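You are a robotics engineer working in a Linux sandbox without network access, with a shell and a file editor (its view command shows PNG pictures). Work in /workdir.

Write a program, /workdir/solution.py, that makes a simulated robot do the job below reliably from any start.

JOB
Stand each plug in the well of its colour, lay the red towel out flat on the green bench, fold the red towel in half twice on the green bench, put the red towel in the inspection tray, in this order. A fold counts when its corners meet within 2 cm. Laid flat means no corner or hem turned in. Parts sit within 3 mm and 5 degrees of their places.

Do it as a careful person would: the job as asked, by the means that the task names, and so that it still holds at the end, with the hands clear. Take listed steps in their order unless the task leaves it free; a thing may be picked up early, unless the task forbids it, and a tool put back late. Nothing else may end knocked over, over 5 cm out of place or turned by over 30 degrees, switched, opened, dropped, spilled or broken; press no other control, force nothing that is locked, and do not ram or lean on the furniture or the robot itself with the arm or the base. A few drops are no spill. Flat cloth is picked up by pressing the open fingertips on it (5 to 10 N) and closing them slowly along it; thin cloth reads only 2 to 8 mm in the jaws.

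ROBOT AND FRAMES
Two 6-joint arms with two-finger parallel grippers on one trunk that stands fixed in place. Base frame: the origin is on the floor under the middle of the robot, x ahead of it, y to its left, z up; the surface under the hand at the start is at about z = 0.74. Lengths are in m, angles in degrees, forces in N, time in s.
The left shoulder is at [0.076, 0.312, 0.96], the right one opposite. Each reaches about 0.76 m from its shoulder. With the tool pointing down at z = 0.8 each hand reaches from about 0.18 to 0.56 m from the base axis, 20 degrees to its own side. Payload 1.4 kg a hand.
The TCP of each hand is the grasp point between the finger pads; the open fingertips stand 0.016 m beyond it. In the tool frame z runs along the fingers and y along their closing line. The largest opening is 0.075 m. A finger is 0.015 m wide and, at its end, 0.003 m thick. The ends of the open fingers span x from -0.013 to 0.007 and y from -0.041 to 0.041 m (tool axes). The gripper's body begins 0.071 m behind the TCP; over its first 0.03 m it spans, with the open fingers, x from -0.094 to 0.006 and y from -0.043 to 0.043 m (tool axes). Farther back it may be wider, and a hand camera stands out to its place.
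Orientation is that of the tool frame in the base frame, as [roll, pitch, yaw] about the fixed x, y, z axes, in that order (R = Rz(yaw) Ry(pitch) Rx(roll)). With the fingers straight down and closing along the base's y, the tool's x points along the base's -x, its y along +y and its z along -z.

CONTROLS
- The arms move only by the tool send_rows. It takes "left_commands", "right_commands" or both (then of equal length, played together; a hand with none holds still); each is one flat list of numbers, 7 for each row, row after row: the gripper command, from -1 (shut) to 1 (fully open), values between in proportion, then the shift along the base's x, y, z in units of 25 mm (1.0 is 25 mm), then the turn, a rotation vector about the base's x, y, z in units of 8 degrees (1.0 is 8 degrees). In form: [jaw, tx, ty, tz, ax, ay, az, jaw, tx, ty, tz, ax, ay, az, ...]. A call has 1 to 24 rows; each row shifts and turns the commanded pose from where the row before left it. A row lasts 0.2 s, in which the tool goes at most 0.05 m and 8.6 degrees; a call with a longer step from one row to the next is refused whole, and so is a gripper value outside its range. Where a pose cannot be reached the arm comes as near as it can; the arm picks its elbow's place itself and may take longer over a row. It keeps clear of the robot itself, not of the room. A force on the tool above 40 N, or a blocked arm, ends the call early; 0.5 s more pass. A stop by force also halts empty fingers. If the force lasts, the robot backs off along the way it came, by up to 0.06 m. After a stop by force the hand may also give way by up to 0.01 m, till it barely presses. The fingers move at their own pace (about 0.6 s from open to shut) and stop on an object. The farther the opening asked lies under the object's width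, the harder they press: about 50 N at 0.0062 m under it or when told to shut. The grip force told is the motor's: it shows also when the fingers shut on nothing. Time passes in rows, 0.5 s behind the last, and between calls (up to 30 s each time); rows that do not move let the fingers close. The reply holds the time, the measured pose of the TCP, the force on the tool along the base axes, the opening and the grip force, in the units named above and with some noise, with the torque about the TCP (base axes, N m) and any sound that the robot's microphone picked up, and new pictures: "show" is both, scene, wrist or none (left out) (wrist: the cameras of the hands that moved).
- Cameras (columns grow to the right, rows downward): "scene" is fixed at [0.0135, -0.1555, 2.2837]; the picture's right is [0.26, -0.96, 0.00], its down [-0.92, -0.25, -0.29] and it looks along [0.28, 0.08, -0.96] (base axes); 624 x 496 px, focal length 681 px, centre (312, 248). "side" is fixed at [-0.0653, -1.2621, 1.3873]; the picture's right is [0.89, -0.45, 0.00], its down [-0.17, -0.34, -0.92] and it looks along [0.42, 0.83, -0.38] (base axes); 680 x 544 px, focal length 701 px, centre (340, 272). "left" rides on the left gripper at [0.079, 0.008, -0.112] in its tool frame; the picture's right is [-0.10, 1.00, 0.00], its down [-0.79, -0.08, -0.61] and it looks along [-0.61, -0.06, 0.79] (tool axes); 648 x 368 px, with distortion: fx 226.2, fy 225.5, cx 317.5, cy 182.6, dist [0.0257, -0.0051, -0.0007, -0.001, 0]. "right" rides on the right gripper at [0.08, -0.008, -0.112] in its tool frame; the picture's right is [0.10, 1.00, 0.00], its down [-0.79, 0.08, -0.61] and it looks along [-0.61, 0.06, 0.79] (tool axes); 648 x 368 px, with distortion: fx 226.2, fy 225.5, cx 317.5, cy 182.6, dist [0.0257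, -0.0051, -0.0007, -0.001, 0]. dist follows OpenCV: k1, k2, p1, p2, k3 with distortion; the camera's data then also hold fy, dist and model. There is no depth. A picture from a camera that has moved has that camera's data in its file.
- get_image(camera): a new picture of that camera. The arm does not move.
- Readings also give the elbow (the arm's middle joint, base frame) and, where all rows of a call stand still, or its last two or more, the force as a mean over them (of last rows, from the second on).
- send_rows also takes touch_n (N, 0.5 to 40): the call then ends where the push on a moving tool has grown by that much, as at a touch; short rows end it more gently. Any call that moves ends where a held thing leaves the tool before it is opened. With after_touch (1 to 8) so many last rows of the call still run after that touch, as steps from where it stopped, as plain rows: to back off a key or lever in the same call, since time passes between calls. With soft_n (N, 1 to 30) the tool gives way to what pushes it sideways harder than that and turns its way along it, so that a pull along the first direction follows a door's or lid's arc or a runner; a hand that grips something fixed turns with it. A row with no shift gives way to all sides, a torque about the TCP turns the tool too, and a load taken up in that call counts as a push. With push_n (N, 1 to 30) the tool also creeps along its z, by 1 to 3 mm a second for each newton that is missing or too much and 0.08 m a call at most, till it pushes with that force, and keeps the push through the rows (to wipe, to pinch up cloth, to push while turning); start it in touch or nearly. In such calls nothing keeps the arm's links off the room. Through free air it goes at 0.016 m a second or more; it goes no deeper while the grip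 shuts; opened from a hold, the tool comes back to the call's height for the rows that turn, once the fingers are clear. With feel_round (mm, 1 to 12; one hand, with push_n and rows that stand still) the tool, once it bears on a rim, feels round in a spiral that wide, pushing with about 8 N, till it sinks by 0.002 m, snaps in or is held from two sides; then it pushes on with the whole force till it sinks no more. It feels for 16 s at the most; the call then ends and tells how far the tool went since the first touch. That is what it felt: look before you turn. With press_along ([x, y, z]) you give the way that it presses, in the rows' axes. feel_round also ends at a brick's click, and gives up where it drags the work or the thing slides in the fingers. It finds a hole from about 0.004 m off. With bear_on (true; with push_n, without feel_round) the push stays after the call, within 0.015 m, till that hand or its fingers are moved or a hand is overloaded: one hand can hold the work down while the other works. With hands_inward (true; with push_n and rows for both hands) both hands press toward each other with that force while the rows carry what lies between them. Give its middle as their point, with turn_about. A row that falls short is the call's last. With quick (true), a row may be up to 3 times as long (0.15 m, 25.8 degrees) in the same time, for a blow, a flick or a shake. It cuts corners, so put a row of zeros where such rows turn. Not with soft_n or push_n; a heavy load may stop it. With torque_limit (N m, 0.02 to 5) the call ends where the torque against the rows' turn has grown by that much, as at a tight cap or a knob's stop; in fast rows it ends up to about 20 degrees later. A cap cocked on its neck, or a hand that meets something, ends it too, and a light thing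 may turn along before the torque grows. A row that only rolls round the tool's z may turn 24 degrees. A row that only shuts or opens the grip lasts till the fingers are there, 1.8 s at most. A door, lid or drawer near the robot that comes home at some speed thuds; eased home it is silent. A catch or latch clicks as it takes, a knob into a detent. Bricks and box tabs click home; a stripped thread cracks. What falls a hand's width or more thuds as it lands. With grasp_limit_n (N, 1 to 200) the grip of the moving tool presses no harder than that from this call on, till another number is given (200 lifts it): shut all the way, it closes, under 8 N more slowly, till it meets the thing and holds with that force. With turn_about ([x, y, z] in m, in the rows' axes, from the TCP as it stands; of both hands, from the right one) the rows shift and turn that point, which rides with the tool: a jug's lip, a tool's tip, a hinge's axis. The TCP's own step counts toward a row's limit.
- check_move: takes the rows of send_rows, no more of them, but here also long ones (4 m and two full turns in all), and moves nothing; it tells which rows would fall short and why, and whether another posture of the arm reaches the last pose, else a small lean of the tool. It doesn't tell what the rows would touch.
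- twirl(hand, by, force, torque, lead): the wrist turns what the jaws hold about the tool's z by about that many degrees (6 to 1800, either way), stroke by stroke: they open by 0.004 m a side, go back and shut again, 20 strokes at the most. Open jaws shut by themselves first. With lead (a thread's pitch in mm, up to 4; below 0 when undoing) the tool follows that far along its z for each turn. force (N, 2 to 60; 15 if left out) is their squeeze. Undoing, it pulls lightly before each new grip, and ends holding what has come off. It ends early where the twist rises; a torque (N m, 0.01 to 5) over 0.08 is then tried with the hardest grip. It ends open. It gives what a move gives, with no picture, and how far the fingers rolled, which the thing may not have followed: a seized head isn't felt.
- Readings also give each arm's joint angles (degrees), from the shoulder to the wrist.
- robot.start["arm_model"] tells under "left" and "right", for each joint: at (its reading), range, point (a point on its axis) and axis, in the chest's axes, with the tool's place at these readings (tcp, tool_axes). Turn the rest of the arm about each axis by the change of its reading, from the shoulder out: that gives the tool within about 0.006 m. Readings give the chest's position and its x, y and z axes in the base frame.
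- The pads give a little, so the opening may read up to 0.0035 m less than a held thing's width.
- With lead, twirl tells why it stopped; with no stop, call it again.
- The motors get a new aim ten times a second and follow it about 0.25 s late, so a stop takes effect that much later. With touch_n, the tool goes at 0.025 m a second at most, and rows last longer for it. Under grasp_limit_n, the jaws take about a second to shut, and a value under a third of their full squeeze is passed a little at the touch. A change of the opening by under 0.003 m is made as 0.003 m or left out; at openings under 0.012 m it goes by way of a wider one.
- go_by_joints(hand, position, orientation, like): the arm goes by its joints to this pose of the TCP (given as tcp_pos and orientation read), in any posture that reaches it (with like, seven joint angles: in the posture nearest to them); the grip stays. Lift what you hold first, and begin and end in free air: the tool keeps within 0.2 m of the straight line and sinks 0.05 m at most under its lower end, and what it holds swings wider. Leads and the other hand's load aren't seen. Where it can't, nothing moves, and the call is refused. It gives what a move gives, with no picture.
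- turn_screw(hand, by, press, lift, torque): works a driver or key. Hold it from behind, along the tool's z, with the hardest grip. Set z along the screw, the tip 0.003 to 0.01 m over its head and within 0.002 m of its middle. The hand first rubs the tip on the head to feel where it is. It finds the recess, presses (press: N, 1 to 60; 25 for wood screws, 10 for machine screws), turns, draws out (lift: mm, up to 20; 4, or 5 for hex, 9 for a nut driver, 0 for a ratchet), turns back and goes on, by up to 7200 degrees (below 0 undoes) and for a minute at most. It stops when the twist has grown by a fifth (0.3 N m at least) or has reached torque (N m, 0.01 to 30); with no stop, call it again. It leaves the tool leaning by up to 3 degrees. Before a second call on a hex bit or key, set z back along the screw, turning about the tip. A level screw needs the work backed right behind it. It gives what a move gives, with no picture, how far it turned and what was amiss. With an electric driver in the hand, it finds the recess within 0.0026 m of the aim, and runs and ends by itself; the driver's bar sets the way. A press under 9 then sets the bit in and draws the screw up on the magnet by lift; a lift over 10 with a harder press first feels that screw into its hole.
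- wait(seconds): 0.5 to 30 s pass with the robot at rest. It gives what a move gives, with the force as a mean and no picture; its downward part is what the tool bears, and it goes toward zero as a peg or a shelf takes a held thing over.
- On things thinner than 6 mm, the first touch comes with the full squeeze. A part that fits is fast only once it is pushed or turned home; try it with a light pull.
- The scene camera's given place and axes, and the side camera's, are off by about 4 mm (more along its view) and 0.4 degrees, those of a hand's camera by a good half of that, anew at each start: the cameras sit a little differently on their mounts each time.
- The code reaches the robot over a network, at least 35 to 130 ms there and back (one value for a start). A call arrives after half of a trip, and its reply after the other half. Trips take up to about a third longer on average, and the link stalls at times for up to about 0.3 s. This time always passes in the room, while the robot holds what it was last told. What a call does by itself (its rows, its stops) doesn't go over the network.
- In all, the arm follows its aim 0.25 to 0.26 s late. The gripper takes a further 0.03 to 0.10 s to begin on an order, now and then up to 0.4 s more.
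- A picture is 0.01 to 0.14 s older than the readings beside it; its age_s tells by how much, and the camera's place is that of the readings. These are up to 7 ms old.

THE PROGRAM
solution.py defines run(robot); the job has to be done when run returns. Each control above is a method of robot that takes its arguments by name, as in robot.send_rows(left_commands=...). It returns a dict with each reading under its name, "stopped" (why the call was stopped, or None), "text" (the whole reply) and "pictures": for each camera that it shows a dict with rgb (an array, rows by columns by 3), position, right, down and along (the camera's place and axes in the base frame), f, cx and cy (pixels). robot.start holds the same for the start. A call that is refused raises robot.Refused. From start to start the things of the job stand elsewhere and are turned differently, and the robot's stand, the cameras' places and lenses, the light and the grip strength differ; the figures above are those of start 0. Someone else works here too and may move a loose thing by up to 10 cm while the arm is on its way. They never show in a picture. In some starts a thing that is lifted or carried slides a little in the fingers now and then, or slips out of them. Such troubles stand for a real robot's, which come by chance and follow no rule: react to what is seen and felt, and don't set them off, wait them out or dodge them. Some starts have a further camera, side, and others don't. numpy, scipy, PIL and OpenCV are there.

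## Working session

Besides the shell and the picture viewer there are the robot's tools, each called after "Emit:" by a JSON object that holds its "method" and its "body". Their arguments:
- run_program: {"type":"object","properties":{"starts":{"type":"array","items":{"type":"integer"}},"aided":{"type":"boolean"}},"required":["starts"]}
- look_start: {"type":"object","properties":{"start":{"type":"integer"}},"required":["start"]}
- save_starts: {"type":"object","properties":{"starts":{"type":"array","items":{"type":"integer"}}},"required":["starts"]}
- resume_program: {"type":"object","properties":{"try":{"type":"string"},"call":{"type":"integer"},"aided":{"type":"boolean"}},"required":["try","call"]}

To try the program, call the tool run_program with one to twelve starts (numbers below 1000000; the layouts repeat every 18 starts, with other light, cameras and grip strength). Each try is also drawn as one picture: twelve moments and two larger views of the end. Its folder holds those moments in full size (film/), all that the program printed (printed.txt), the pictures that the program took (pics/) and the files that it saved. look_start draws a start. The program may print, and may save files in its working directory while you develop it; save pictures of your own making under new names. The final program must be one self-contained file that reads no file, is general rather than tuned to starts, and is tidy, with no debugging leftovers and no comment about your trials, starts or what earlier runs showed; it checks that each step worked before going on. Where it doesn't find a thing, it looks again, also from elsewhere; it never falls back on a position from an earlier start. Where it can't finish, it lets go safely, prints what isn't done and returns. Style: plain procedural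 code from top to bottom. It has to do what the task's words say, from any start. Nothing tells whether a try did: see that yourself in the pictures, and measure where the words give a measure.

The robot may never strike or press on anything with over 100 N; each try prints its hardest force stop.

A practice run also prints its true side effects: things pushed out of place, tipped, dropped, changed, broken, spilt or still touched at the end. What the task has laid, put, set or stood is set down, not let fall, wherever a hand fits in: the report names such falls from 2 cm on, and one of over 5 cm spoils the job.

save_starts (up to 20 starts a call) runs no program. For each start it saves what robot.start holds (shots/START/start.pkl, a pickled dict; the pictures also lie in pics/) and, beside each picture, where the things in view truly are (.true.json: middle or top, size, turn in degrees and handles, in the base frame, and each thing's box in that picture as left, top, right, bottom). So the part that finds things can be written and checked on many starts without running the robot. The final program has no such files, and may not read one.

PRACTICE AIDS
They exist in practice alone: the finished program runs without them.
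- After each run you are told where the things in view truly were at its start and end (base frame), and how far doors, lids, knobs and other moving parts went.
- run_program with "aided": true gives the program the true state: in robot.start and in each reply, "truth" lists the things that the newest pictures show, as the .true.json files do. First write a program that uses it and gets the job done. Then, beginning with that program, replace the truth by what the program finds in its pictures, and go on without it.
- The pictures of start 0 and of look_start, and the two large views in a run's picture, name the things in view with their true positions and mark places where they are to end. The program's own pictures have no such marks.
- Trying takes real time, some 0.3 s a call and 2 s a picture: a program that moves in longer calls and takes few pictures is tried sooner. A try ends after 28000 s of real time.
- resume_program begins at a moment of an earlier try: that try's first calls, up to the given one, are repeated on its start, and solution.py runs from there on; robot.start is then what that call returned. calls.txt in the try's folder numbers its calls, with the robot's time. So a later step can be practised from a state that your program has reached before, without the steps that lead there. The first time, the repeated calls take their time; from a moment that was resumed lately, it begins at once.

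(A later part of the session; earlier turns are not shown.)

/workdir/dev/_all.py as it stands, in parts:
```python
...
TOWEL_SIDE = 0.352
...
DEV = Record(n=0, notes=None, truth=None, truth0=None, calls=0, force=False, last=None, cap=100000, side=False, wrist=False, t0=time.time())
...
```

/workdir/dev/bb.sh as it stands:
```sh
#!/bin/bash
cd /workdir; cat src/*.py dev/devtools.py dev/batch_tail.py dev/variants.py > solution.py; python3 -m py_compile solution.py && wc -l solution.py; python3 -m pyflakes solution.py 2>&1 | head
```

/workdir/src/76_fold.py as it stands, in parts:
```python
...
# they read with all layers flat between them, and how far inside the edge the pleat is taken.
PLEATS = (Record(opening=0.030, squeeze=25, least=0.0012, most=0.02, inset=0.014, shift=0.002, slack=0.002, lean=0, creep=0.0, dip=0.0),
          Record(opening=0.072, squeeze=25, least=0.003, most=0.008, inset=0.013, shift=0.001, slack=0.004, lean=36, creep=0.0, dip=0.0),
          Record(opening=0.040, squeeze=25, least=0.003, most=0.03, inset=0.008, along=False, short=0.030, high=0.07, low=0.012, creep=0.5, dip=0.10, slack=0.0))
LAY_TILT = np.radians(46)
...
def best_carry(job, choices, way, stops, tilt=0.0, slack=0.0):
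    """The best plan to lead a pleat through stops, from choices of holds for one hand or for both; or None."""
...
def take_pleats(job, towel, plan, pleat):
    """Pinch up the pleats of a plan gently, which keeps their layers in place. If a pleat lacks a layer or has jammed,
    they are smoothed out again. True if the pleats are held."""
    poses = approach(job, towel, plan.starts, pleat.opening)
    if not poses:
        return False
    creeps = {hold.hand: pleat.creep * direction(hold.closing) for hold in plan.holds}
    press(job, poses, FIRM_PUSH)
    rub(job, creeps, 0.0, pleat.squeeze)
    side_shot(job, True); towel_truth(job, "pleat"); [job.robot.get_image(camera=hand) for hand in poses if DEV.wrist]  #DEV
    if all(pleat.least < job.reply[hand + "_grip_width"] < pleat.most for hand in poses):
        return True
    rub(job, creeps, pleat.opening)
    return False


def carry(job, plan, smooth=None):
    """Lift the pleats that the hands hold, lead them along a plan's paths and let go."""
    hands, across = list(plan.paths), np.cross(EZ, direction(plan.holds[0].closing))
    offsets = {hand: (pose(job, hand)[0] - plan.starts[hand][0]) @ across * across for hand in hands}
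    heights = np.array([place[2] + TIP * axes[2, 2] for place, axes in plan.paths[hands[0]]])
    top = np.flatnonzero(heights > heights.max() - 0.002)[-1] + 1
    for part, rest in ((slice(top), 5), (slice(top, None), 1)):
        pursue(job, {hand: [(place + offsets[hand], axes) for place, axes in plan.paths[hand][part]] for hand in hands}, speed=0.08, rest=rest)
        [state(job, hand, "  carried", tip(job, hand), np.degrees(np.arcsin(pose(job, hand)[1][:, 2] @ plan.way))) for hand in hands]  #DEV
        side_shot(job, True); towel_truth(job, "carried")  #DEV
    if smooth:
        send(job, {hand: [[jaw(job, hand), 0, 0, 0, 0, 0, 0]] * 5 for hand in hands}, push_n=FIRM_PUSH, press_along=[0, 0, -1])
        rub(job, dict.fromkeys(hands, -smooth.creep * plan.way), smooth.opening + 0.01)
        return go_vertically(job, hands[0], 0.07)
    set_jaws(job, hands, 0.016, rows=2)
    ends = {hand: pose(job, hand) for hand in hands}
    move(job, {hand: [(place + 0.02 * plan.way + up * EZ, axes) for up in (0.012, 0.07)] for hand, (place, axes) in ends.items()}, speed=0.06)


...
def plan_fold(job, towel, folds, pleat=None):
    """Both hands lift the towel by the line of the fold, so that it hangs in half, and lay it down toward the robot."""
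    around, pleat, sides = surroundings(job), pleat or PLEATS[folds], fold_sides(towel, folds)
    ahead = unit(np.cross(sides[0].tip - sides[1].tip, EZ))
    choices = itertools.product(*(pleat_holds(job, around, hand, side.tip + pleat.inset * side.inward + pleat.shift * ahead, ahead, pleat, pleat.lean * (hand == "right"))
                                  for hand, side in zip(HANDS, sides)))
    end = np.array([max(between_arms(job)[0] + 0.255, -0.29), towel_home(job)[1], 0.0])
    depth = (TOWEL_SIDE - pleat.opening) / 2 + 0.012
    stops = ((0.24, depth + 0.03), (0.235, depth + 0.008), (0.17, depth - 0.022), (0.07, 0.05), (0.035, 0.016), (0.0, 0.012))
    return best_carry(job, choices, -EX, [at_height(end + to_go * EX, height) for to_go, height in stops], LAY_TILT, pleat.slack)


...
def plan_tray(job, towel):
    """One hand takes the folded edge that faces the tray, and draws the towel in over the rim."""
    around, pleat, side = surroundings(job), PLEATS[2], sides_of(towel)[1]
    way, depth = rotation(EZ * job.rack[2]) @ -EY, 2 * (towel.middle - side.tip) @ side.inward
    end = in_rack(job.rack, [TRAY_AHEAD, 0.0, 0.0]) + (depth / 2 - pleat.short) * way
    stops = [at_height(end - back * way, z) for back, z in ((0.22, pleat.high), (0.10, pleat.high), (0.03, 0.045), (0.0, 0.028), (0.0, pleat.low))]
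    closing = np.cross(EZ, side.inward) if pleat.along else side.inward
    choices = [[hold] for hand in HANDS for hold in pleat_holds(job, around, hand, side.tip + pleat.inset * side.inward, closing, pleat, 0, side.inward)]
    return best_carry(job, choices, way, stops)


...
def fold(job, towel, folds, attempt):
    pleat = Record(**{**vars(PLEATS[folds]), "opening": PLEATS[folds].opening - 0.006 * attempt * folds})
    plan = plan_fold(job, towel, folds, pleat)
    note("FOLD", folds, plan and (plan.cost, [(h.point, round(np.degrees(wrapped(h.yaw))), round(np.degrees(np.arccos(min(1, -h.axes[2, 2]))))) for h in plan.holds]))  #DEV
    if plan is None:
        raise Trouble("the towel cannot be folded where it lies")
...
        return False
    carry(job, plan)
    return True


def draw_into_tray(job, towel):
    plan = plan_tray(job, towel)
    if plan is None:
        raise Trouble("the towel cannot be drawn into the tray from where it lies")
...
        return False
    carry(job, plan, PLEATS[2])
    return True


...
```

View /workdir/runs/070_start41/film.png

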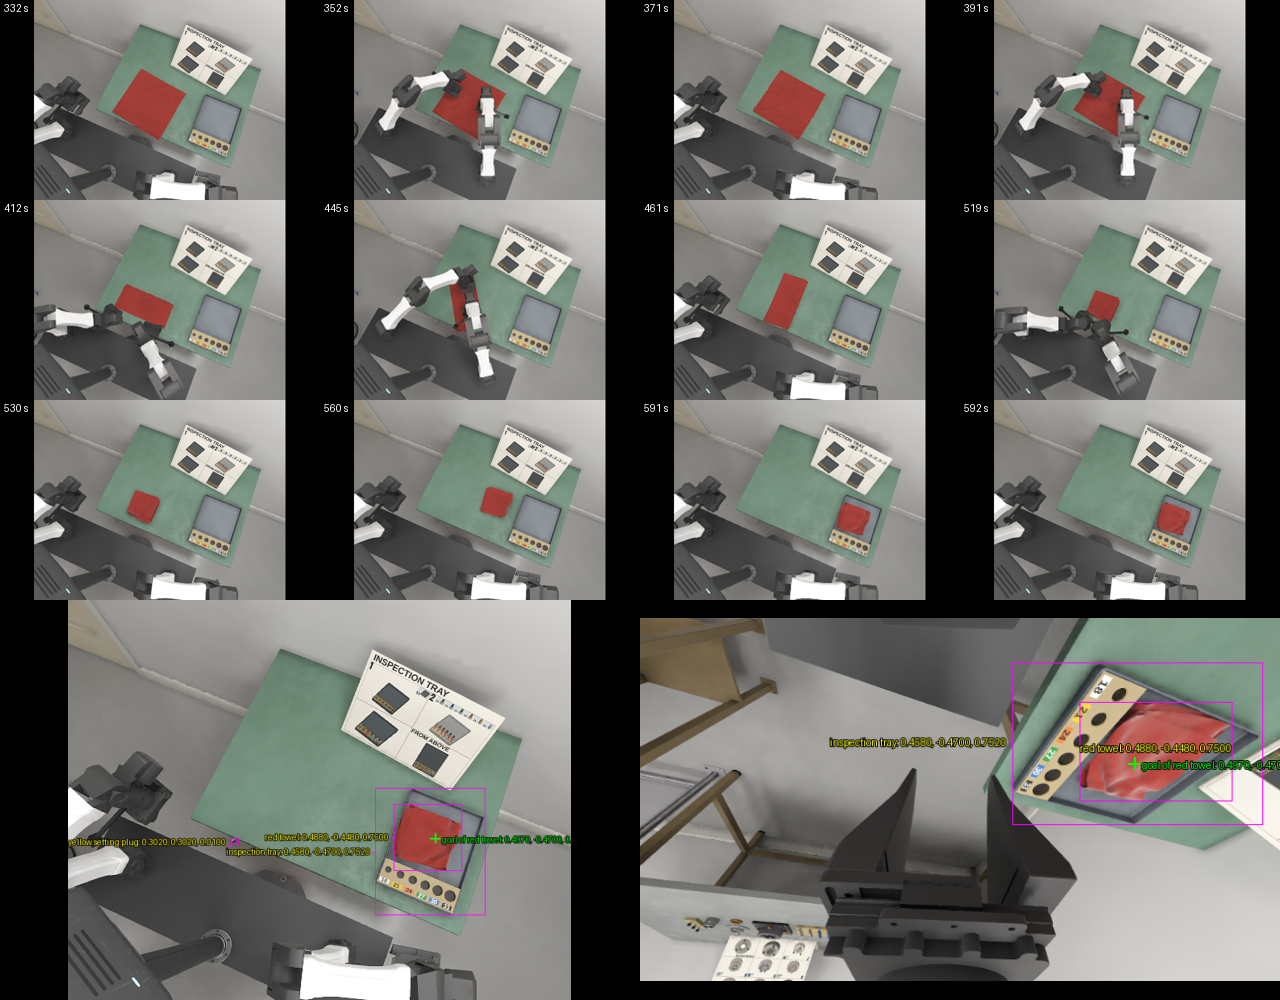

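```bash
cd /workdir; ls runs/070_start41/pics | grep side | tr '\n' ' '; python3 dev/tw.py 070_start41 side 4 330 3 15; cut -c1-200 runs/059_start5/notes.txt | grep -v "wrong\|view"; cut -c1-200 runs/060_start5/notes.txt | grep -v "wrong\|view"
```

```text
219_side.json 219_side.png 222_side.json 222_side.png 240_side.json 240_side.png 248_side.json 248_side.png 261_side.json 261_side.png 264_side.json 264_side.png 267_side.json 267_side.png 276_side.json 276_side.png 301_side.json 301_side.png 319_side.json 319_side.png 322_side.json 322_side.png 325_side.json 325_side.png 334_side.json 334_side.png 348_side.json 348_side.png 356_side.json 356_side.png 359_side.json 359_side.png 361_side.json 361_side.png 369_side.json 369_side.png 12
[431] slide 0.8378 {'left': np.float64(0.0024044670837426035)}
[432] slid left [-0.136  0.188  0.023] F [-4.5, 2.4, 5.6] w 0.0704 0.1 
[437] TOWEL look [ 0.025  0.08   0.007  0.026  0.088  0.001 -0.327  0.129  0.001 -0.325  0.122  0.001] open 0.5 top 0.015 gaps [ 10. 355. 353. 355. 353.   7.]
[438] CHECKPOINT c0 call 438 clock 713.5
[438] plan 8.6909 0.0421 [(array([-0.299,  0.274,  0.   ]), -98, array([-0.066, -0.496, -0.866])), (array([-0.318,  0.131,  0.   ]), 82, array([ 0.081,  0.61 , -0.788]))]
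[451] pressed {'left': array([-0.298,  0.266,  0.005]), 'right': array([-0.312,  0.14 ,  0.005])} {'left': array([-0.302,  0.29 ,  0.   ]), 'right': array([-0.325,  0.12 ,  0.   ])}
[452] pinched left [-0.28   0.268  0.02 ] F [-3.0, 0.1, 8.2] w 0.002 34.8  [-0.281  0.259  0.006]
[452] pinched right [-0.292  0.135  0.016] F [-2.3, -1.2, 10.0] w 0.002 34.6  [-0.29   0.145  0.005]
[453] TOWEL shut [ 0.02   0.078  0.006  0.023  0.087  0.001 -0.293  0.138  0.002 -0.294  0.134  0.01 ] open 0.47 top 0.021 gaps [ 11. 319. 319. 320. 321.   9.]
[455] top left [-0.28   0.271  0.178] F [1.8, -0.6, 0.3] w 0.002 34.4  [-0.281  0.263  0.165]
[455] top right [-0.296  0.128  0.173] F [1.0, 1.3, -0.3] w 0.002 34.5  [-0.294  0.137  0.161]
[456] TOWEL top [-0.057  0.085  0.007 -0.053  0.094  0.001 -0.295  0.129  0.158 -0.296  0.125  0.166] open 0.37 top 0.179 gaps [ 12. 285. 290. 291. 295.   9.]
[457] moved {'left': array([-0.071,  0.004,  0.   ]), 'right': array([-0.08 ,  0.006,  0.   ])}
[459] laid left [-0.053  0.245  0.029] F [-4.0, 1.5, 2.3] w 0.002 34.3  [-0.054  0.235  0.016] [-0.054  0.236  0.   ] [-0.078 -0.618 -0.783]
[459] laid right [-0.07   0.097  0.024] F [-4.7, -0.8, 0.9] w 0.002 34.8  [-0.072  0.108  0.013] [-0.073  0.109  0.   ] [-0.119  0.686 -0.718]
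[460] TOWEL laid [-0.055  0.085  0.006 -0.051  0.094  0.001 -0.075  0.101  0.009 -0.074  0.097  0.016] open 0.25 top 0.033 gaps [11. 26. 25. 26. 28.  8.]
[462] TOWEL open [-0.055  0.085  0.007 -0.052  0.094  0.001 -0.084  0.11   0.015 -0.072  0.102  0.029] open 0.26 top 0.036 gaps [11. 39. 33. 38. 35. 20.]
[465] TOWEL end [-0.025  0.079  0.005 -0.02   0.087  0.001 -0.024  0.112  0.018 -0.013  0.092  0.017] open 0.25 top 0.072 gaps [10. 35. 21. 30. 18. 23.]
[431] slide 0.8378 {'left': np.float64(0.0024044670837426035)}
[432] slid left [-0.136  0.188  0.023] F [-4.5, 2.4, 5.6] w 0.0704 0.1 
[437] TOWEL look [ 0.025  0.08   0.007  0.026  0.088  0.001 -0.327  0.129  0.001 -0.325  0.122  0.001] open 0.5 top 0.015 gaps [ 10. 355. 353. 355. 353.   7.]
[438] CHECKPOINT c0 call 438 clock 713.5
[438] plan 6.9073 0.0257 [(array([-0.299,  0.274,  0.   ]), -98, array([-0.066, -0.496, -0.866])), (array([-0.318,  0.131,  0.   ]), 82, array([ 0.066,  0.496, -0.866]))]
[452] pressed {'left': array([-0.297,  0.266,  0.005]), 'right': array([-0.313,  0.139,  0.004])} {'left': array([-0.302,  0.29 ,  0.   ]), 'right': array([-0.325,  0.12 ,  0.   ])}
[453] pinched left [-0.279  0.267  0.02 ] F [-2.2, 1.4, 8.9] w 0.002 34.7  [-0.28   0.259  0.006]
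[453] pinched right [-0.295  0.135  0.017] F [-2.1, -0.6, 13.0] w 0.002 35.0  [-0.294  0.143  0.004]
[454] TOWEL shut [ 0.019  0.077  0.006  0.024  0.086  0.001 -0.297  0.136  0.002 -0.298  0.132  0.002] open 0.46 top 0.023 gaps [ 11. 321. 322. 325. 325.   4.]
[456] top left [-0.279  0.27   0.223] F [-0.2, -0.5, -1.2] w 0.002 34.6  [-0.28   0.262  0.209]
[456] top right [-0.297  0.13   0.222] F [0.4, -0.3, -1.4] w 0.002 35.1  [-0.296  0.138  0.208]
[457] TOWEL top [-0.112  0.089  0.007 -0.106  0.097  0.001 -0.296  0.13   0.207 -0.297  0.125  0.207] open 0.3 top 0.218 gaps [ 12. 275. 275. 282. 282.   5.]
[458] moved {'left': array([-0.109,  0.003,  0.   ]), 'right': array([-0.136,  0.01 ,  0.   ])}
[460] laid left [-0.09   0.244  0.031] F [-2.8, -0.3, 1.8] w 0.002 34.6  [-0.093  0.235  0.018] [-0.093  0.235  0.   ] [-0.175 -0.573 -0.801]
[460] laid right [-0.125  0.101  0.028] F [-3.5, 0.0, 0.2] w 0.002 34.9  [-0.128  0.11   0.015] [-0.129  0.112  0.   ] [-0.182  0.571 -0.801]
[461] TOWEL laid [-0.111  0.089  0.003 -0.106  0.097  0.001 -0.131  0.103  0.013 -0.132  0.099  0.013] open 0.22 top 0.038 gaps [10. 26. 25. 28. 29.  4.]
[462] opened left [-0.056  0.24   0.032] F [-3.0, 0.2, 1.0] w 0.0502 0.1  [-0.059  0.231  0.019]
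[462] opened right [-0.089  0.097  0.032] F [-4.9, -1.0, 0.9] w 0.0496 0.0  [-0.092  0.106  0.019]
[463] TOWEL open [-0.111  0.089  0.002 -0.106  0.097  0.001 -0.131  0.113  0.006 -0.134  0.101  0.014] open 0.24 top 0.037 gaps [ 9. 31. 29. 30. 31. 15.]
[466] TOWEL end [-0.111  0.089  0.003 -0.106  0.097  0.001 -0.131  0.113  0.006 -0.133  0.101  0.015] open 0.24 top 0.035 gaps [10. 31. 28. 30. 31. 15.]
```

View /workdir/dev/a.png

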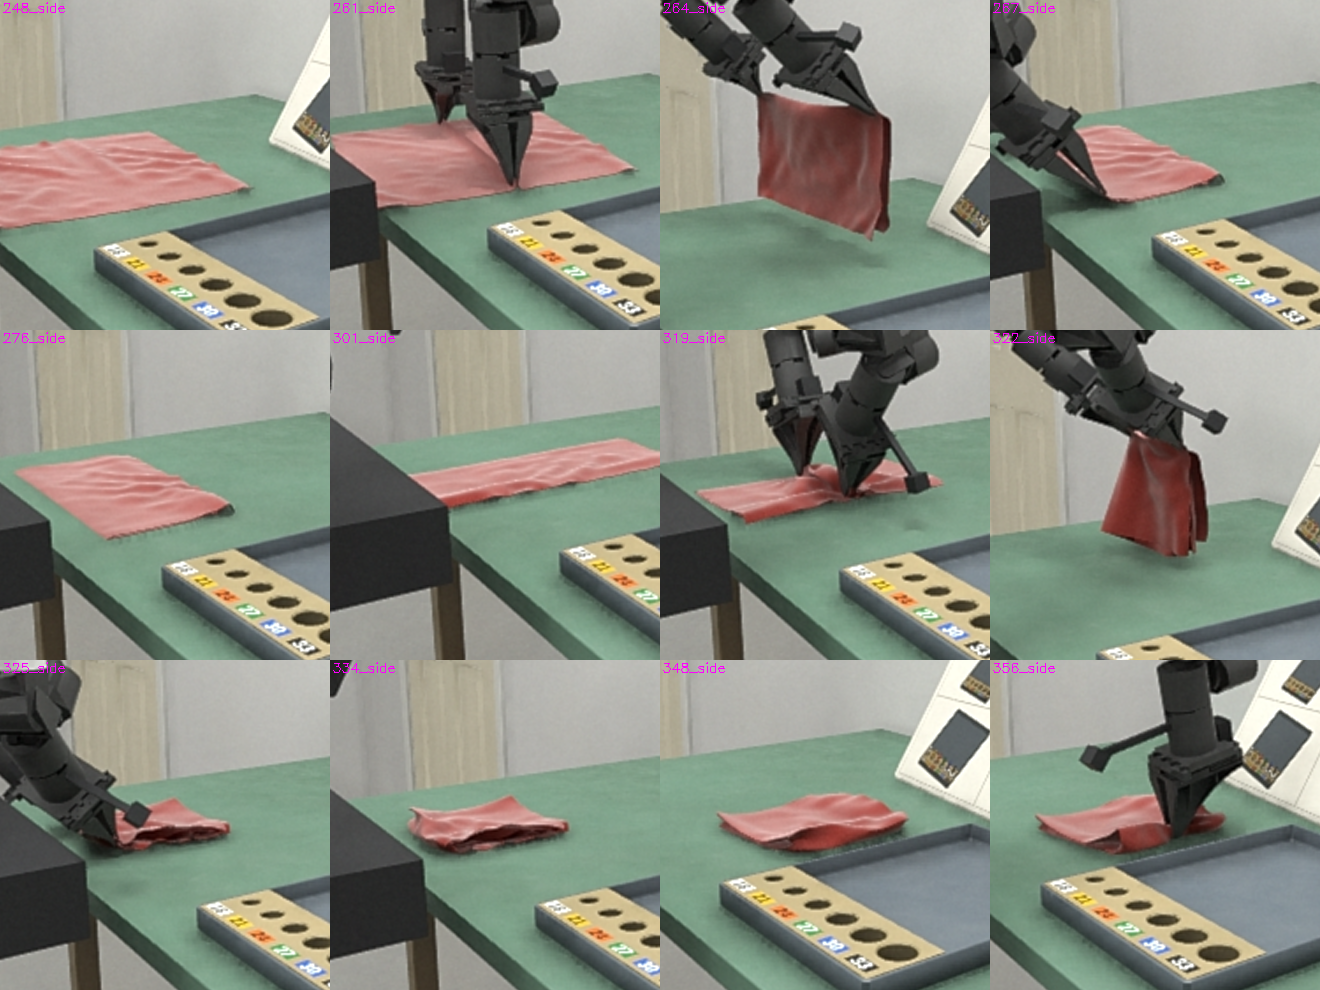

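```bash
cd /workdir; python3 - <<'E'
s=open('src/76_fold.py').read()
s=s.replace('''    depth = (TOWEL_SIDE - pleat.opening) / 2 + 0.012
    stops = ((0.24, depth + 0.03), (0.235, depth + 0.008), (0.17, depth - 0.022), (0.07, 0.05), (0.035, 0.016), (0.0, 0.012))
''','''    depth = (TOWEL_SIDE - pleat.opening) / 2 + 0.006
    brush = ((0.24, depth + 0.035), (0.24, depth + 0.008), (0.03, depth - 0.016), (0.03, depth + 0.035))
    stops = brush + ((0.24, depth + 0.035), (0.24, depth + 0.006), (0.15, depth - 0.020), (0.035, 0.022), (0.0, 0.012))
''')
s=s.replace('''    top = np.flatnonzero(heights > heights.max() - 0.002)[-1] + 1
    for part, rest in ((slice(top), 5), (slice(top, None), 1)):
''','''    tops = np.flatnonzero((heights[:-1] > heights.max() - 0.002) & (np.diff(heights) < -0.002)) + 1
    for part, rest in zip(map(slice, [0, *tops], [*tops, None]), [5] * len(tops) + [1]):
''')
s=s.replace('Record(opening=0.030, squeeze=25','Record(opening=0.042, squeeze=25')
s=s.replace('Record(opening=0.040, squeeze=25, least=0.003, most=0.03, inset=0.008, along=False, short=0.030, high=0.07, low=0.012, creep=0.5, dip=0.10, slack=0.0)','Record(opening=0.060, squeeze=25, least=0.005, most=0.03, inset=0.020, along=True, short=0.016, high=0.09, low=0.012, creep=0.0, dip=0.0, slack=0.0)')
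open('src/76_fold.py','w').write(s)
E
dev/go.sh t11_body.py 068_start41 s181 181 0 force
```

```text
2562 solution.py
resume 068_start41 call 181
```

Emit:
{"method": "resume_program", "body": {"try": "068_start41", "call": 181, "aided": true}}

```text
start 41: the program ran to its end; ended at 579 s after 124 calls; force stops 0; side effects: kt white on the floor; kt yellow on the floor; kt orange on the floor; kt green on the floor; kt blue on the floor; kt black on the floor; picture: runs/071_start41/film.png
truly, at the start (base frame, m): white setting plug middle [0.359, 0.187, 0.768], turned -33.0 degrees; yellow setting plug middle [0.316, 0.2, 0.768], turned -112.0 degrees; orange setting plug middle [0.542, 0.149, 0.768], turned 27.0 degrees; green setting plug middle [0.463, 0.13, 0.768], turned -95.0 degrees; blue setting plug middle [0.477, 0.247, 0.768], turned -91.0 degrees; black setting plug middle [0.356, 0.131, 0.768], turned -125.0 degrees; red towel middle [0.462, -0.087, 0.76], its own corners [[0.484, -0.096, 0.741], [0.523, -0.2, 0.755], [0.392, -0.033, 0.741], [0.467, 0.024, 0.741]], 21% lying open; green bench top [0.598, -0.18, 0.74], turned -90.0 degrees; inspection tray top [0.497, -0.47, 0.744], turned -90.0 degrees; inspection tray middle [0.458, -0.47, 0.752], turned -90.0 degrees
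truly, at the end (base frame, m): yellow setting plug middle [0.302, 0.302, 0.01], turned 57.0 degrees; red towel middle [0.497, -0.475, 0.758], its own corners [[0.585, -0.401, 0.749], [0.585, -0.417, 0.747], [0.501, -0.392, 0.745], [0.563, -0.4, 0.745]], 19% lying open; green bench top [0.598, -0.18, 0.74], turned -90.0 degrees; inspection tray top [0.497, -0.47, 0.744], turned -90.0 degrees; inspection tray middle [0.458, -0.47, 0.752], turned -90.0 degrees
```

```bash
cd /workdir; cut -c1-220 runs/071_start41/notes.txt | grep -v "wrong\|view"; python3 dev/tw.py 071_start41 side 5 270 1 21
```

```text
[183] TOWEL look [-0.325  0.347  0.001  0.028  0.299  0.001 -0.019 -0.048  0.001 -0.371  0.     0.001] open 0.99 top 0.008 gaps [356. 500. 350. 350. 499. 355.]
[184] CHECKPOINT f0 call 184 clock 333.1
[184] FOLD 0 (np.float64(0.9169119634564478), [(array([-0.148,  0.31 ,  0.   ]), -98, 0), (array([-0.193, -0.008,  0.   ]), 82, 0)])
[198] pinched left [-0.149  0.315  0.017] F [-2.6, 0.7, 8.0] w 0.0025 24.3  [-0.149  0.315  0.001]
[198] pinched right [-0.192 -0.012  0.017] F [-2.0, 0.5, 8.2] w 0.0025 24.4  [-0.192 -0.012  0.001]
[199] TOWEL pleat [-0.306  0.347  0.001  0.012  0.302  0.001 -0.036 -0.048  0.001 -0.355 -0.002  0.005] open 0.91 top 0.017 gaps [321. 478. 352. 353. 477. 322.]
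[201]   carried left [-0.05   0.337  0.2  ] F [-0.2, -0.3, 1.0] w 0.0025 24.0  [-0.038  0.336  0.189] -45.2296
[201]   carried right [-0.051  0.014  0.203] F [0.4, -0.4, 0.4] w 0.0025 24.5  [-0.04   0.014  0.191] -45.4218
[202] TOWEL carried [-0.048  0.347  0.026 -0.031  0.338  0.033 -0.045 -0.005  0.039 -0.057  0.001  0.029] open 0.14 top 0.201 gaps [ 20. 352. 346. 343. 338.  17.]
[204]   carried left [-0.046  0.34   0.208] F [0.1, 0.4, 0.6] w 0.0025 24.6  [-0.034  0.34   0.197] -46.7805
[204]   carried right [-0.049  0.01   0.207] F [-0.6, 0.6, 0.6] w 0.0025 24.4  [-0.037  0.01   0.196] -46.3841
[205] TOWEL carried [-0.041  0.351  0.033 -0.03   0.342  0.041 -0.048 -0.002  0.045 -0.052  0.001  0.033] open 0.12 top 0.207 gaps [ 16. 353. 350. 344. 342.  13.]
[207]   carried left [-0.285  0.337  0.024] F [-0.1, -0.4, -2.4] w 0.0025 24.3  [-0.275  0.338  0.011] -39.0893
[207]   carried right [-0.285  0.013  0.025] F [0.3, -0.1, -2.0] w 0.0025 24.3  [-0.275  0.013  0.013] -38.3722
[208] TOWEL carried [-0.117  0.349  0.001 -0.113  0.348  0.002 -0.116 -0.004  0.002 -0.116 -0.001  0.001] open 0.5 top 0.023 gaps [  4. 353. 350. 352. 349.   3.]
[215] TOWEL look [-0.117  0.349  0.001 -0.113  0.348  0.002 -0.117 -0.005  0.002 -0.117 -0.001  0.001] open 0.51 top 0.01 gaps [  4. 354. 350. 353. 349.   4.]
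[216] CHECKPOINT f1 call 216 clock 395.0
[216] SHAPE 1 0.498 [173.9   175.477 349.759 356.06 ] 6.6557
[227] slide 2.3038 {'left': np.float64(0.0015741420467947492), 'right': np.float64(0.0016278299676172475)}
[229] slid left [-0.054  0.182  0.03 ] F [-4.5, 4.0, 3.8] w 0.0698 0.0 
[229] slid right [-0.282  0.176  0.018] F [-0.6, -4.3, 5.9] w 0.0698 0.3 
[235] TOWEL look [ 0.016  0.097  0.001  0.014  0.092  0.001 -0.34   0.086  0.002 -0.336  0.086  0.001] open 0.5 top 0.009 gaps [  5. 356. 352. 354. 350.   4.]
[236] CHECKPOINT f2 call 236 clock 432.2
[236] SHAPE 1 0.5 [173.459 175.976 351.331 356.836] 5.4086
[236] FOLD 1 (np.float64(7.606906163899608), [(array([-0.164,  0.252,  0.   ]), -88, 22), (array([-0.16 ,  0.103,  0.   ]), 92, 38)])
[251] pinched left [-0.162  0.249  0.018] F [0.0, -0.1, 9.3] w 0.004 25.9  [-0.161  0.243  0.004]
[251] pinched right [-0.156  0.107  0.018] F [0.4, -0.7, 10.6] w 0.004 25.5  [-0.156  0.118  0.006]
[252] TOWEL pleat [-0.007  0.1    0.001 -0.012  0.098  0.002 -0.3    0.086  0.002 -0.299  0.087  0.001] open 0.42 top 0.039 gaps [  5. 293. 292. 288. 287.   2.]
[254]   carried left [-0.053  0.249  0.187] F [-1.8, 1.2, -0.7] w 0.004 25.2  [-0.042  0.243  0.176] -41.3452
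[254]   carried right [-0.052  0.098  0.18 ] F [0.5, -0.6, 0.5] w 0.004 25.3  [-0.042  0.107  0.171] -35.4538
[255] TOWEL carried [-0.022  0.108  0.009 -0.023  0.095  0.03  -0.032  0.094  0.02  -0.025  0.098  0.019] open 0.08 top 0.196 gaps [25. 20. 14. 13. 12.  8.]
[257]   carried left [-0.046  0.246  0.19 ] F [-1.8, 0.1, -0.1] w 0.004 25.4  [-0.035  0.24   0.18 ] -42.4702
[257]   carried right [-0.046  0.105  0.19 ] F [-1.9, -0.4, -0.3] w 0.004 25.0  [-0.037  0.115  0.182] -35.2222
[258] TOWEL carried [ 0.004  0.105  0.023 -0.001  0.091  0.044 -0.006  0.093  0.034 -0.001  0.096  0.033] open 0.09 top 0.201 gaps [26. 19. 14. 11. 12.  6.]
[260]   carried left [-0.286  0.242  0.025] F [1.1, 0.9, -0.9] w 0.004 25.1  [-0.277  0.237  0.014] -36.5544
[260]   carried right [-0.282  0.112  0.025] F [0.9, -1.2, -1.3] w 0.004 25.2  [-0.275  0.121  0.014] -28.6996
[261] TOWEL carried [-0.112  0.103  0.007 -0.13   0.093  0.004 -0.137  0.086  0.004 -0.129  0.092  0.002] open 0.25 top 0.034 gaps [21. 30. 21. 10.  2. 10.]
[268] TOWEL look [-0.112  0.104  0.006 -0.129  0.093  0.004 -0.136  0.086  0.004 -0.129  0.092  0.002] open 0.27 top 0.023 gaps [20. 30. 21. 10.  2.  9.]
[269] CHECKPOINT f3 call 269 clock 510.9
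[269] SHAPE 2 0.257 [169.229 173.944 188.016 189.443] 20.7309
[277] slide 0.0 {'right': np.float64(0.0028228346436746238)}
[279] slid right [-0.101 -0.009  0.019] F [2.2, 3.5, 7.3] w 0.0698 0.1 
[282] TOWEL look [-0.025  0.086  0.006 -0.015  0.069  0.004 -0.009  0.063  0.003 -0.014  0.07   0.002] open 0.27 top 0.022 gaps [20. 28. 20.  9.  2.  9.]
[283] CHECKPOINT f4 call 283 clock 540.7
[283] SHAPE 2 0.259 [174.151 174.663 182.576 190.537] 18.8992
[292] pinched right [-0.101 -0.075  0.019] F [0.1, -1.6, 11.9] w 0.0053 25.3  [-0.101 -0.075  0.003]
[293] TOWEL pleat [-0.024  0.079  0.002 -0.015  0.06   0.003 -0.009  0.054  0.002 -0.013  0.062  0.001] open 0.24 top 0.029 gaps [21. 29. 20.  9.  3.  9.]
[295]   carried right [-0.102 -0.264  0.098] F [-0.7, 1.1, 0.5] w 0.0053 24.8  [-0.102 -0.265  0.082] 1.4748
[296] TOWEL carried [-0.02  -0.13   0.02  -0.018 -0.147  0.02  -0.069 -0.139  0.016 -0.028 -0.147  0.007] open 0.15 top 0.097 gaps [17. 50. 23. 52. 16. 43.]
[297]   carried right [-0.104 -0.358  0.032] F [0.1, 0.1, 2.6] w 0.005 24.6  [-0.102 -0.359  0.016] 3.3228
[298] TOWEL carried [-0.013 -0.221  0.01  -0.014 -0.236  0.006 -0.097 -0.212  0.005 -0.035 -0.219  0.005] open 0.17 top 0.047 gaps [16. 85. 23. 86. 27. 62.]
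[300] pinched right [-0.087 -0.36   0.031] F [1.3, 2.6, 8.1] w 0.0698 0.0  [-0.084 -0.361  0.015]
[304] TOWEL look [-0.013 -0.221  0.009 -0.013 -0.237  0.007 -0.097 -0.212  0.005 -0.035 -0.22   0.005] open 0.19 top 0.047 gaps [16. 85. 22. 88. 28. 63.]
[305] CHECKPOINT end call 305 clock 578.2
[305] IN TRAY True [-1.034  0.09   0.   ]
[305] RESULT True
17
```

View /workdir/dev/a.png

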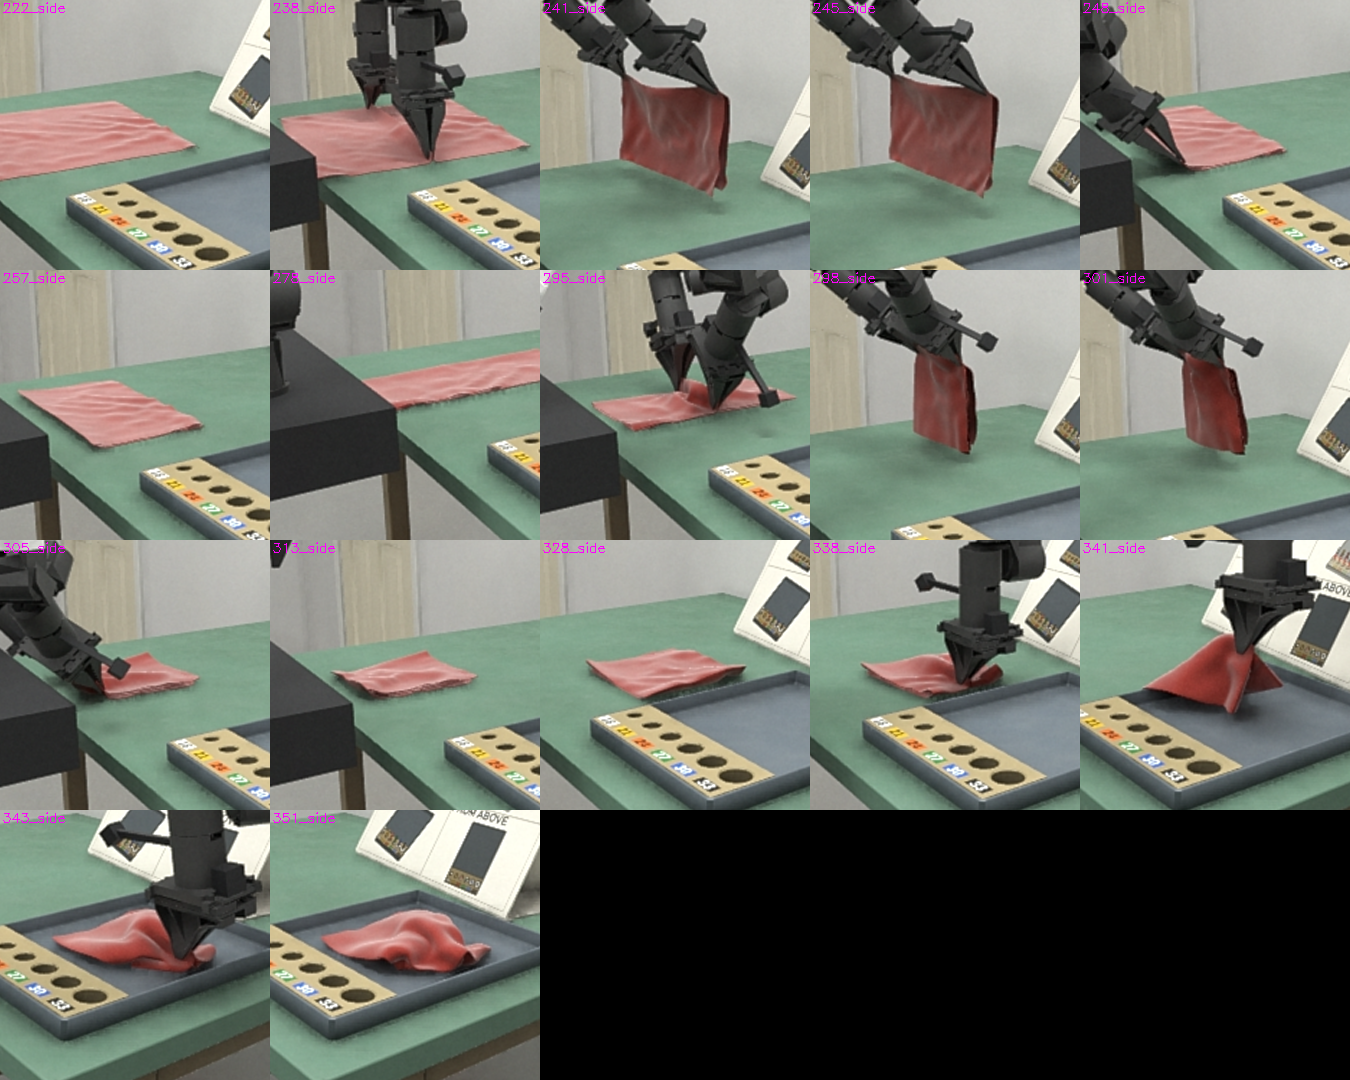

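```bash
cd /workdir; cut -c1-220 runs/069_start41/notes.txt | grep -v "wrong\|view" | head -40; python3 dev/tw.py 069_start41 side 5 270 1 11
```

```text
[183] TOWEL look [-0.325  0.347  0.001  0.028  0.299  0.001 -0.019 -0.048  0.001 -0.371  0.     0.001] open 0.99 top 0.008 gaps [356. 500. 350. 350. 499. 355.]
[184] CHECKPOINT f0 call 184 clock 333.1
[184] SHAPE 0 0.99 [346.88  349.256 352.039 353.727] 6.7515
[184] FOLD 0 (np.float64(0.6655763907745793), [(array([-0.146,  0.317,  0.   ]), -8, 12), (array([-0.192, -0.015,  0.   ]), -7, 2)])
[200] pinched left [-0.143  0.301  0.017] F [1.2, 1.0, 10.9] w 0.0025 10.9  [-0.14   0.3    0.002]
[200] pinched right [-0.194 -0.001  0.017] F [-1.5, -2.1, 9.0] w 0.0025 13.8  [-0.194 -0.     0.001]
[201] TOWEL pleat [-0.31   0.347  0.001  0.02   0.303  0.001 -0.032 -0.049  0.001 -0.362 -0.002  0.004] open 0.93 top 0.016 gaps [333. 484. 353. 356. 489. 333.]
[205]   carried left [-0.046  0.328  0.213] F [-1.7, 0.3, -0.7] w 0.0025 10.5  [-0.036  0.327  0.2  ] -35.1102
[205]   carried right [-0.05   0.02   0.216] F [-3.3, -1.1, -1.1] w 0.0025 13.4  [-0.042  0.022  0.202] -27.67
[206] TOWEL carried [-0.065  0.345  0.047 -0.028  0.341  0.064 -0.031  0.008  0.05  -0.076 -0.005  0.046] open 0.22 top 0.21 gaps [ 41. 339. 350. 333. 350.  47.]
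[208]   carried left [-0.275  0.328  0.028] F [-1.0, 0.9, 2.2] w 0.0025 10.3  [-0.269  0.327  0.013] -20.8335
[208]   carried right [-0.281  0.024  0.028] F [-0.1, -0.2, 1.1] w 0.0025 13.4  [-0.277  0.024  0.013] -14.4663
[209] TOWEL carried [-0.149  0.345  0.001 -0.111  0.353  0.001 -0.106 -0.003  0.001 -0.158 -0.008  0.002] open 0.54 top 0.022 gaps [ 39. 351. 353. 356. 364.  52.]
[216] TOWEL look [-0.149  0.345  0.001 -0.111  0.353  0.001 -0.106 -0.002  0.001 -0.157 -0.008  0.002] open 0.55 top 0.024 gaps [ 39. 350. 353. 355. 364.  51.]
[217] CHECKPOINT f1 call 217 clock 381.3
[217] SHAPE 1 0.533 [182.663 196.408 347.823 354.783] 13.2385
[232] slide 3.1416 {'left': np.float64(0.0015416557111964796), 'right': np.float64(0.0017052149995583493)}
[234] slid left [-0.053  0.175  0.026] F [1.7, 0.2, 7.5] w 0.0701 0.1 
[234] slid right [-0.28   0.177  0.018] F [-1.2, -2.7, 5.5] w 0.0698 0.2 
[239] TOWEL look [ 0.012  0.127  0.001  0.02   0.088  0.001 -0.335  0.074  0.001 -0.343  0.125  0.002] open 0.55 top 0.024 gaps [ 40. 351. 355. 355. 365.  52.]
[240] CHECKPOINT f2 call 240 clock 423.0
[240] SHAPE 1 0.536 [180.96  195.224 353.866 356.617] 9.3504
[240] FOLD 1 (np.float64(1.2896180121378578), [(array([-0.164,  0.268,  0.   ]), 0, 13), (array([-0.153,  0.089,  0.   ]), 2, 13)])
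[256] pinched left [-0.156  0.251  0.017] F [0.2, 2.4, 10.5] w 0.0022 17.7  [-0.152  0.25   0.002]
[256] pinched right [-0.149  0.104  0.017] F [-1.8, -3.1, 9.2] w 0.0022 22.0  [-0.145  0.105  0.002]
[257] TOWEL pleat [ 0.008  0.128  0.001  0.009  0.085  0.001 -0.325  0.071  0.001 -0.338  0.128  0.002] open 0.52 top 0.023 gaps [ 43. 338. 346. 334. 350.  58.]
[261]   carried left [-0.053  0.249  0.214] F [-3.1, 1.3, -1.4] w 0.0022 16.9  [-0.044  0.246  0.201] -33.9716
[261]   carried right [-0.049  0.101  0.215] F [-3.8, -0.9, -1.4] w 0.0019 21.2  [-0.04   0.103  0.202] -35.0863
[262] TOWEL carried [-0.02   0.187  0.001 -0.002  0.074  0.076 -0.083  0.085  0.033 -0.066  0.202  0.001] open 0.18 top 0.215 gaps [137. 124.  48.  92. 162. 122.]
[264]   carried left [-0.279  0.248  0.028] F [-0.8, 0.9, 0.9] w 0.0022 17.2  [-0.275  0.246  0.013] -16.9852
[264]   carried right [-0.277  0.1    0.026] F [0.8, 0.5, 0.1] w 0.0019 21.1  [-0.272  0.102  0.011] -17.1589
[265] TOWEL carried [-0.085  0.194  0.004 -0.118  0.087  0.001 -0.164  0.09   0.001 -0.147  0.21   0.001] open 0.31 top 0.039 gaps [112. 131.  64.  46. 126. 121.]
[272] TOWEL look [-0.085  0.194  0.004 -0.118  0.087  0.001 -0.164  0.09   0.001 -0.147  0.21   0.001] open 0.31 top 0.046 gaps [112. 131.  64.  46. 126. 121.]
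[273] CHECKPOINT end call 273 clock 471.2
[273] IN TRAY False [-96.183 484.435   0.   ]
[273] RESULT True
10
```

View /workdir/dev/a.png

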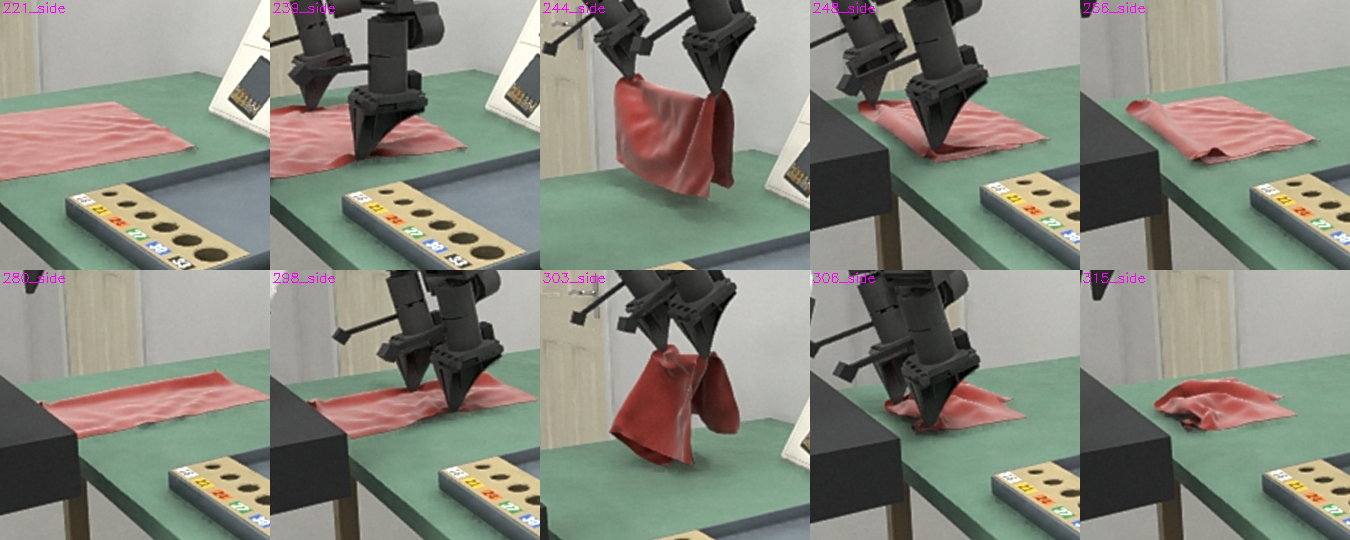

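```bash
cd /workdir; python3 - <<'E'
s=open('src/76_fold.py').read()
s=s.replace('Record(opening=0.060, squeeze=25, least=0.005, most=0.03, inset=0.020, along=True, short=0.016, high=0.09, low=0.012, creep=0.0, dip=0.0, slack=0.0)','Record(opening=0.056, squeeze=200, least=0.003, most=0.03, inset=0.014, along=False, short=0.026, high=0.08, low=0.018, creep=0.5, dip=0.08, slack=0.0)')
s=s.replace('    return best_carry(job, choices, way, stops)\n','    return best_carry(job, choices, way, stops, np.radians(30))\n').replace('carry(job, plan, PLEATS[2])\n    return True','carry(job, plan)\n    return True')
s=s.replace('PLEATS[folds].opening - 0.006 * attempt * folds','PLEATS[folds].opening + 0.007 * attempt * folds * np.sign(0.06 - PLEATS[folds].opening)')
s=s.replace('"opening": PLEATS[folds].opening + 0.007 * attempt * folds * np.sign(0.06 - PLEATS[folds].opening)}','"opening": min(0.074, PLEATS[folds].opening + 0.007 * attempt * folds * np.sign(0.06 - PLEATS[folds].opening))}')
s=s.replace('''    if all(pleat.least < job.reply[hand + "_grip_width"] < pleat.most for hand in poses):''','''    if all(pleat.least < job.reply[hand + "_grip_width"] < (pleat.most if hand == "right" else 0.03) for hand in poses):''')
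open('src/76_fold.py','w').write(s)
E
grep -n "take_pleats(job, towel, plan\|carry(job, plan" src/76_fold.py
cat > dev/variants.py <<'E'
def variants(n):
    DEV.cap, DEV.toss = 440, True
    k = [54,55,56,57,58,60,61,62,64,65,68,71].index(n)
    vars(PLEATS[1]).update([dict(opening=0.044, lean=0), dict(opening=0.058, lean=0), dict(opening=0.072, lean=36)][k % 3])
    if k % 2: vars(PLEATS[2]).update(opening=0.070, inset=0.020, short=0.036)
E
cat dev/fl.py; dev/bb.sh
```

```text
55:def take_pleats(job, towel, plan, pleat):
71:def carry(job, plan, smooth=None):
151:    if not take_pleats(job, towel, plan, pleat):
153:    carry(job, plan)
161:    if not take_pleats(job, towel, plan, PLEATS[2]):
163:    carry(job, plan)
import sys,re,glob
import numpy as np
for d in sorted(glob.glob('/workdir/runs/%s*'%sys.argv[1]),key=lambda s:int(s.split('start')[1])):
    print('==',d.split('/')[-1]); out=[]
    for l in open(d+'/notes.txt'):
        m=re.match(r'\[(\d+)\] (.*)',l)
        if not m: continue
        n,t=m.groups()
        if t.startswith('CHECKPOINT plugs'): out.append('plugs@'+n)
        elif t.startswith('TOWEL look'):
            v=re.findall(r'\[([^\]]*)\]',t); g=np.array(v[1].split(),float)
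            out.append('\n  %s o%s t%s g%s'%(n,t.split('open ')[1].split()[0],t.split('top ')[1].split()[0],','.join('%d'%x for x in g)))
        elif t.startswith('SHAPE'): out.append(re.sub(r'(\d+)\.\d+(?=[ \]])',r'\1',t[t.index('['):]).replace('  ',' ').join(['S '+t.split()[2]+' ','']))
        elif t.startswith(('COMB','BY HEM','DRAG','SLIPPED','AGAIN','FOLD','IN TRAY','CRASH')): out.append(re.sub(r'\s+',' ',t)[:22])
    print(' '.join(out))
2626 solution.py
python3.13: No module named pyflakes
```

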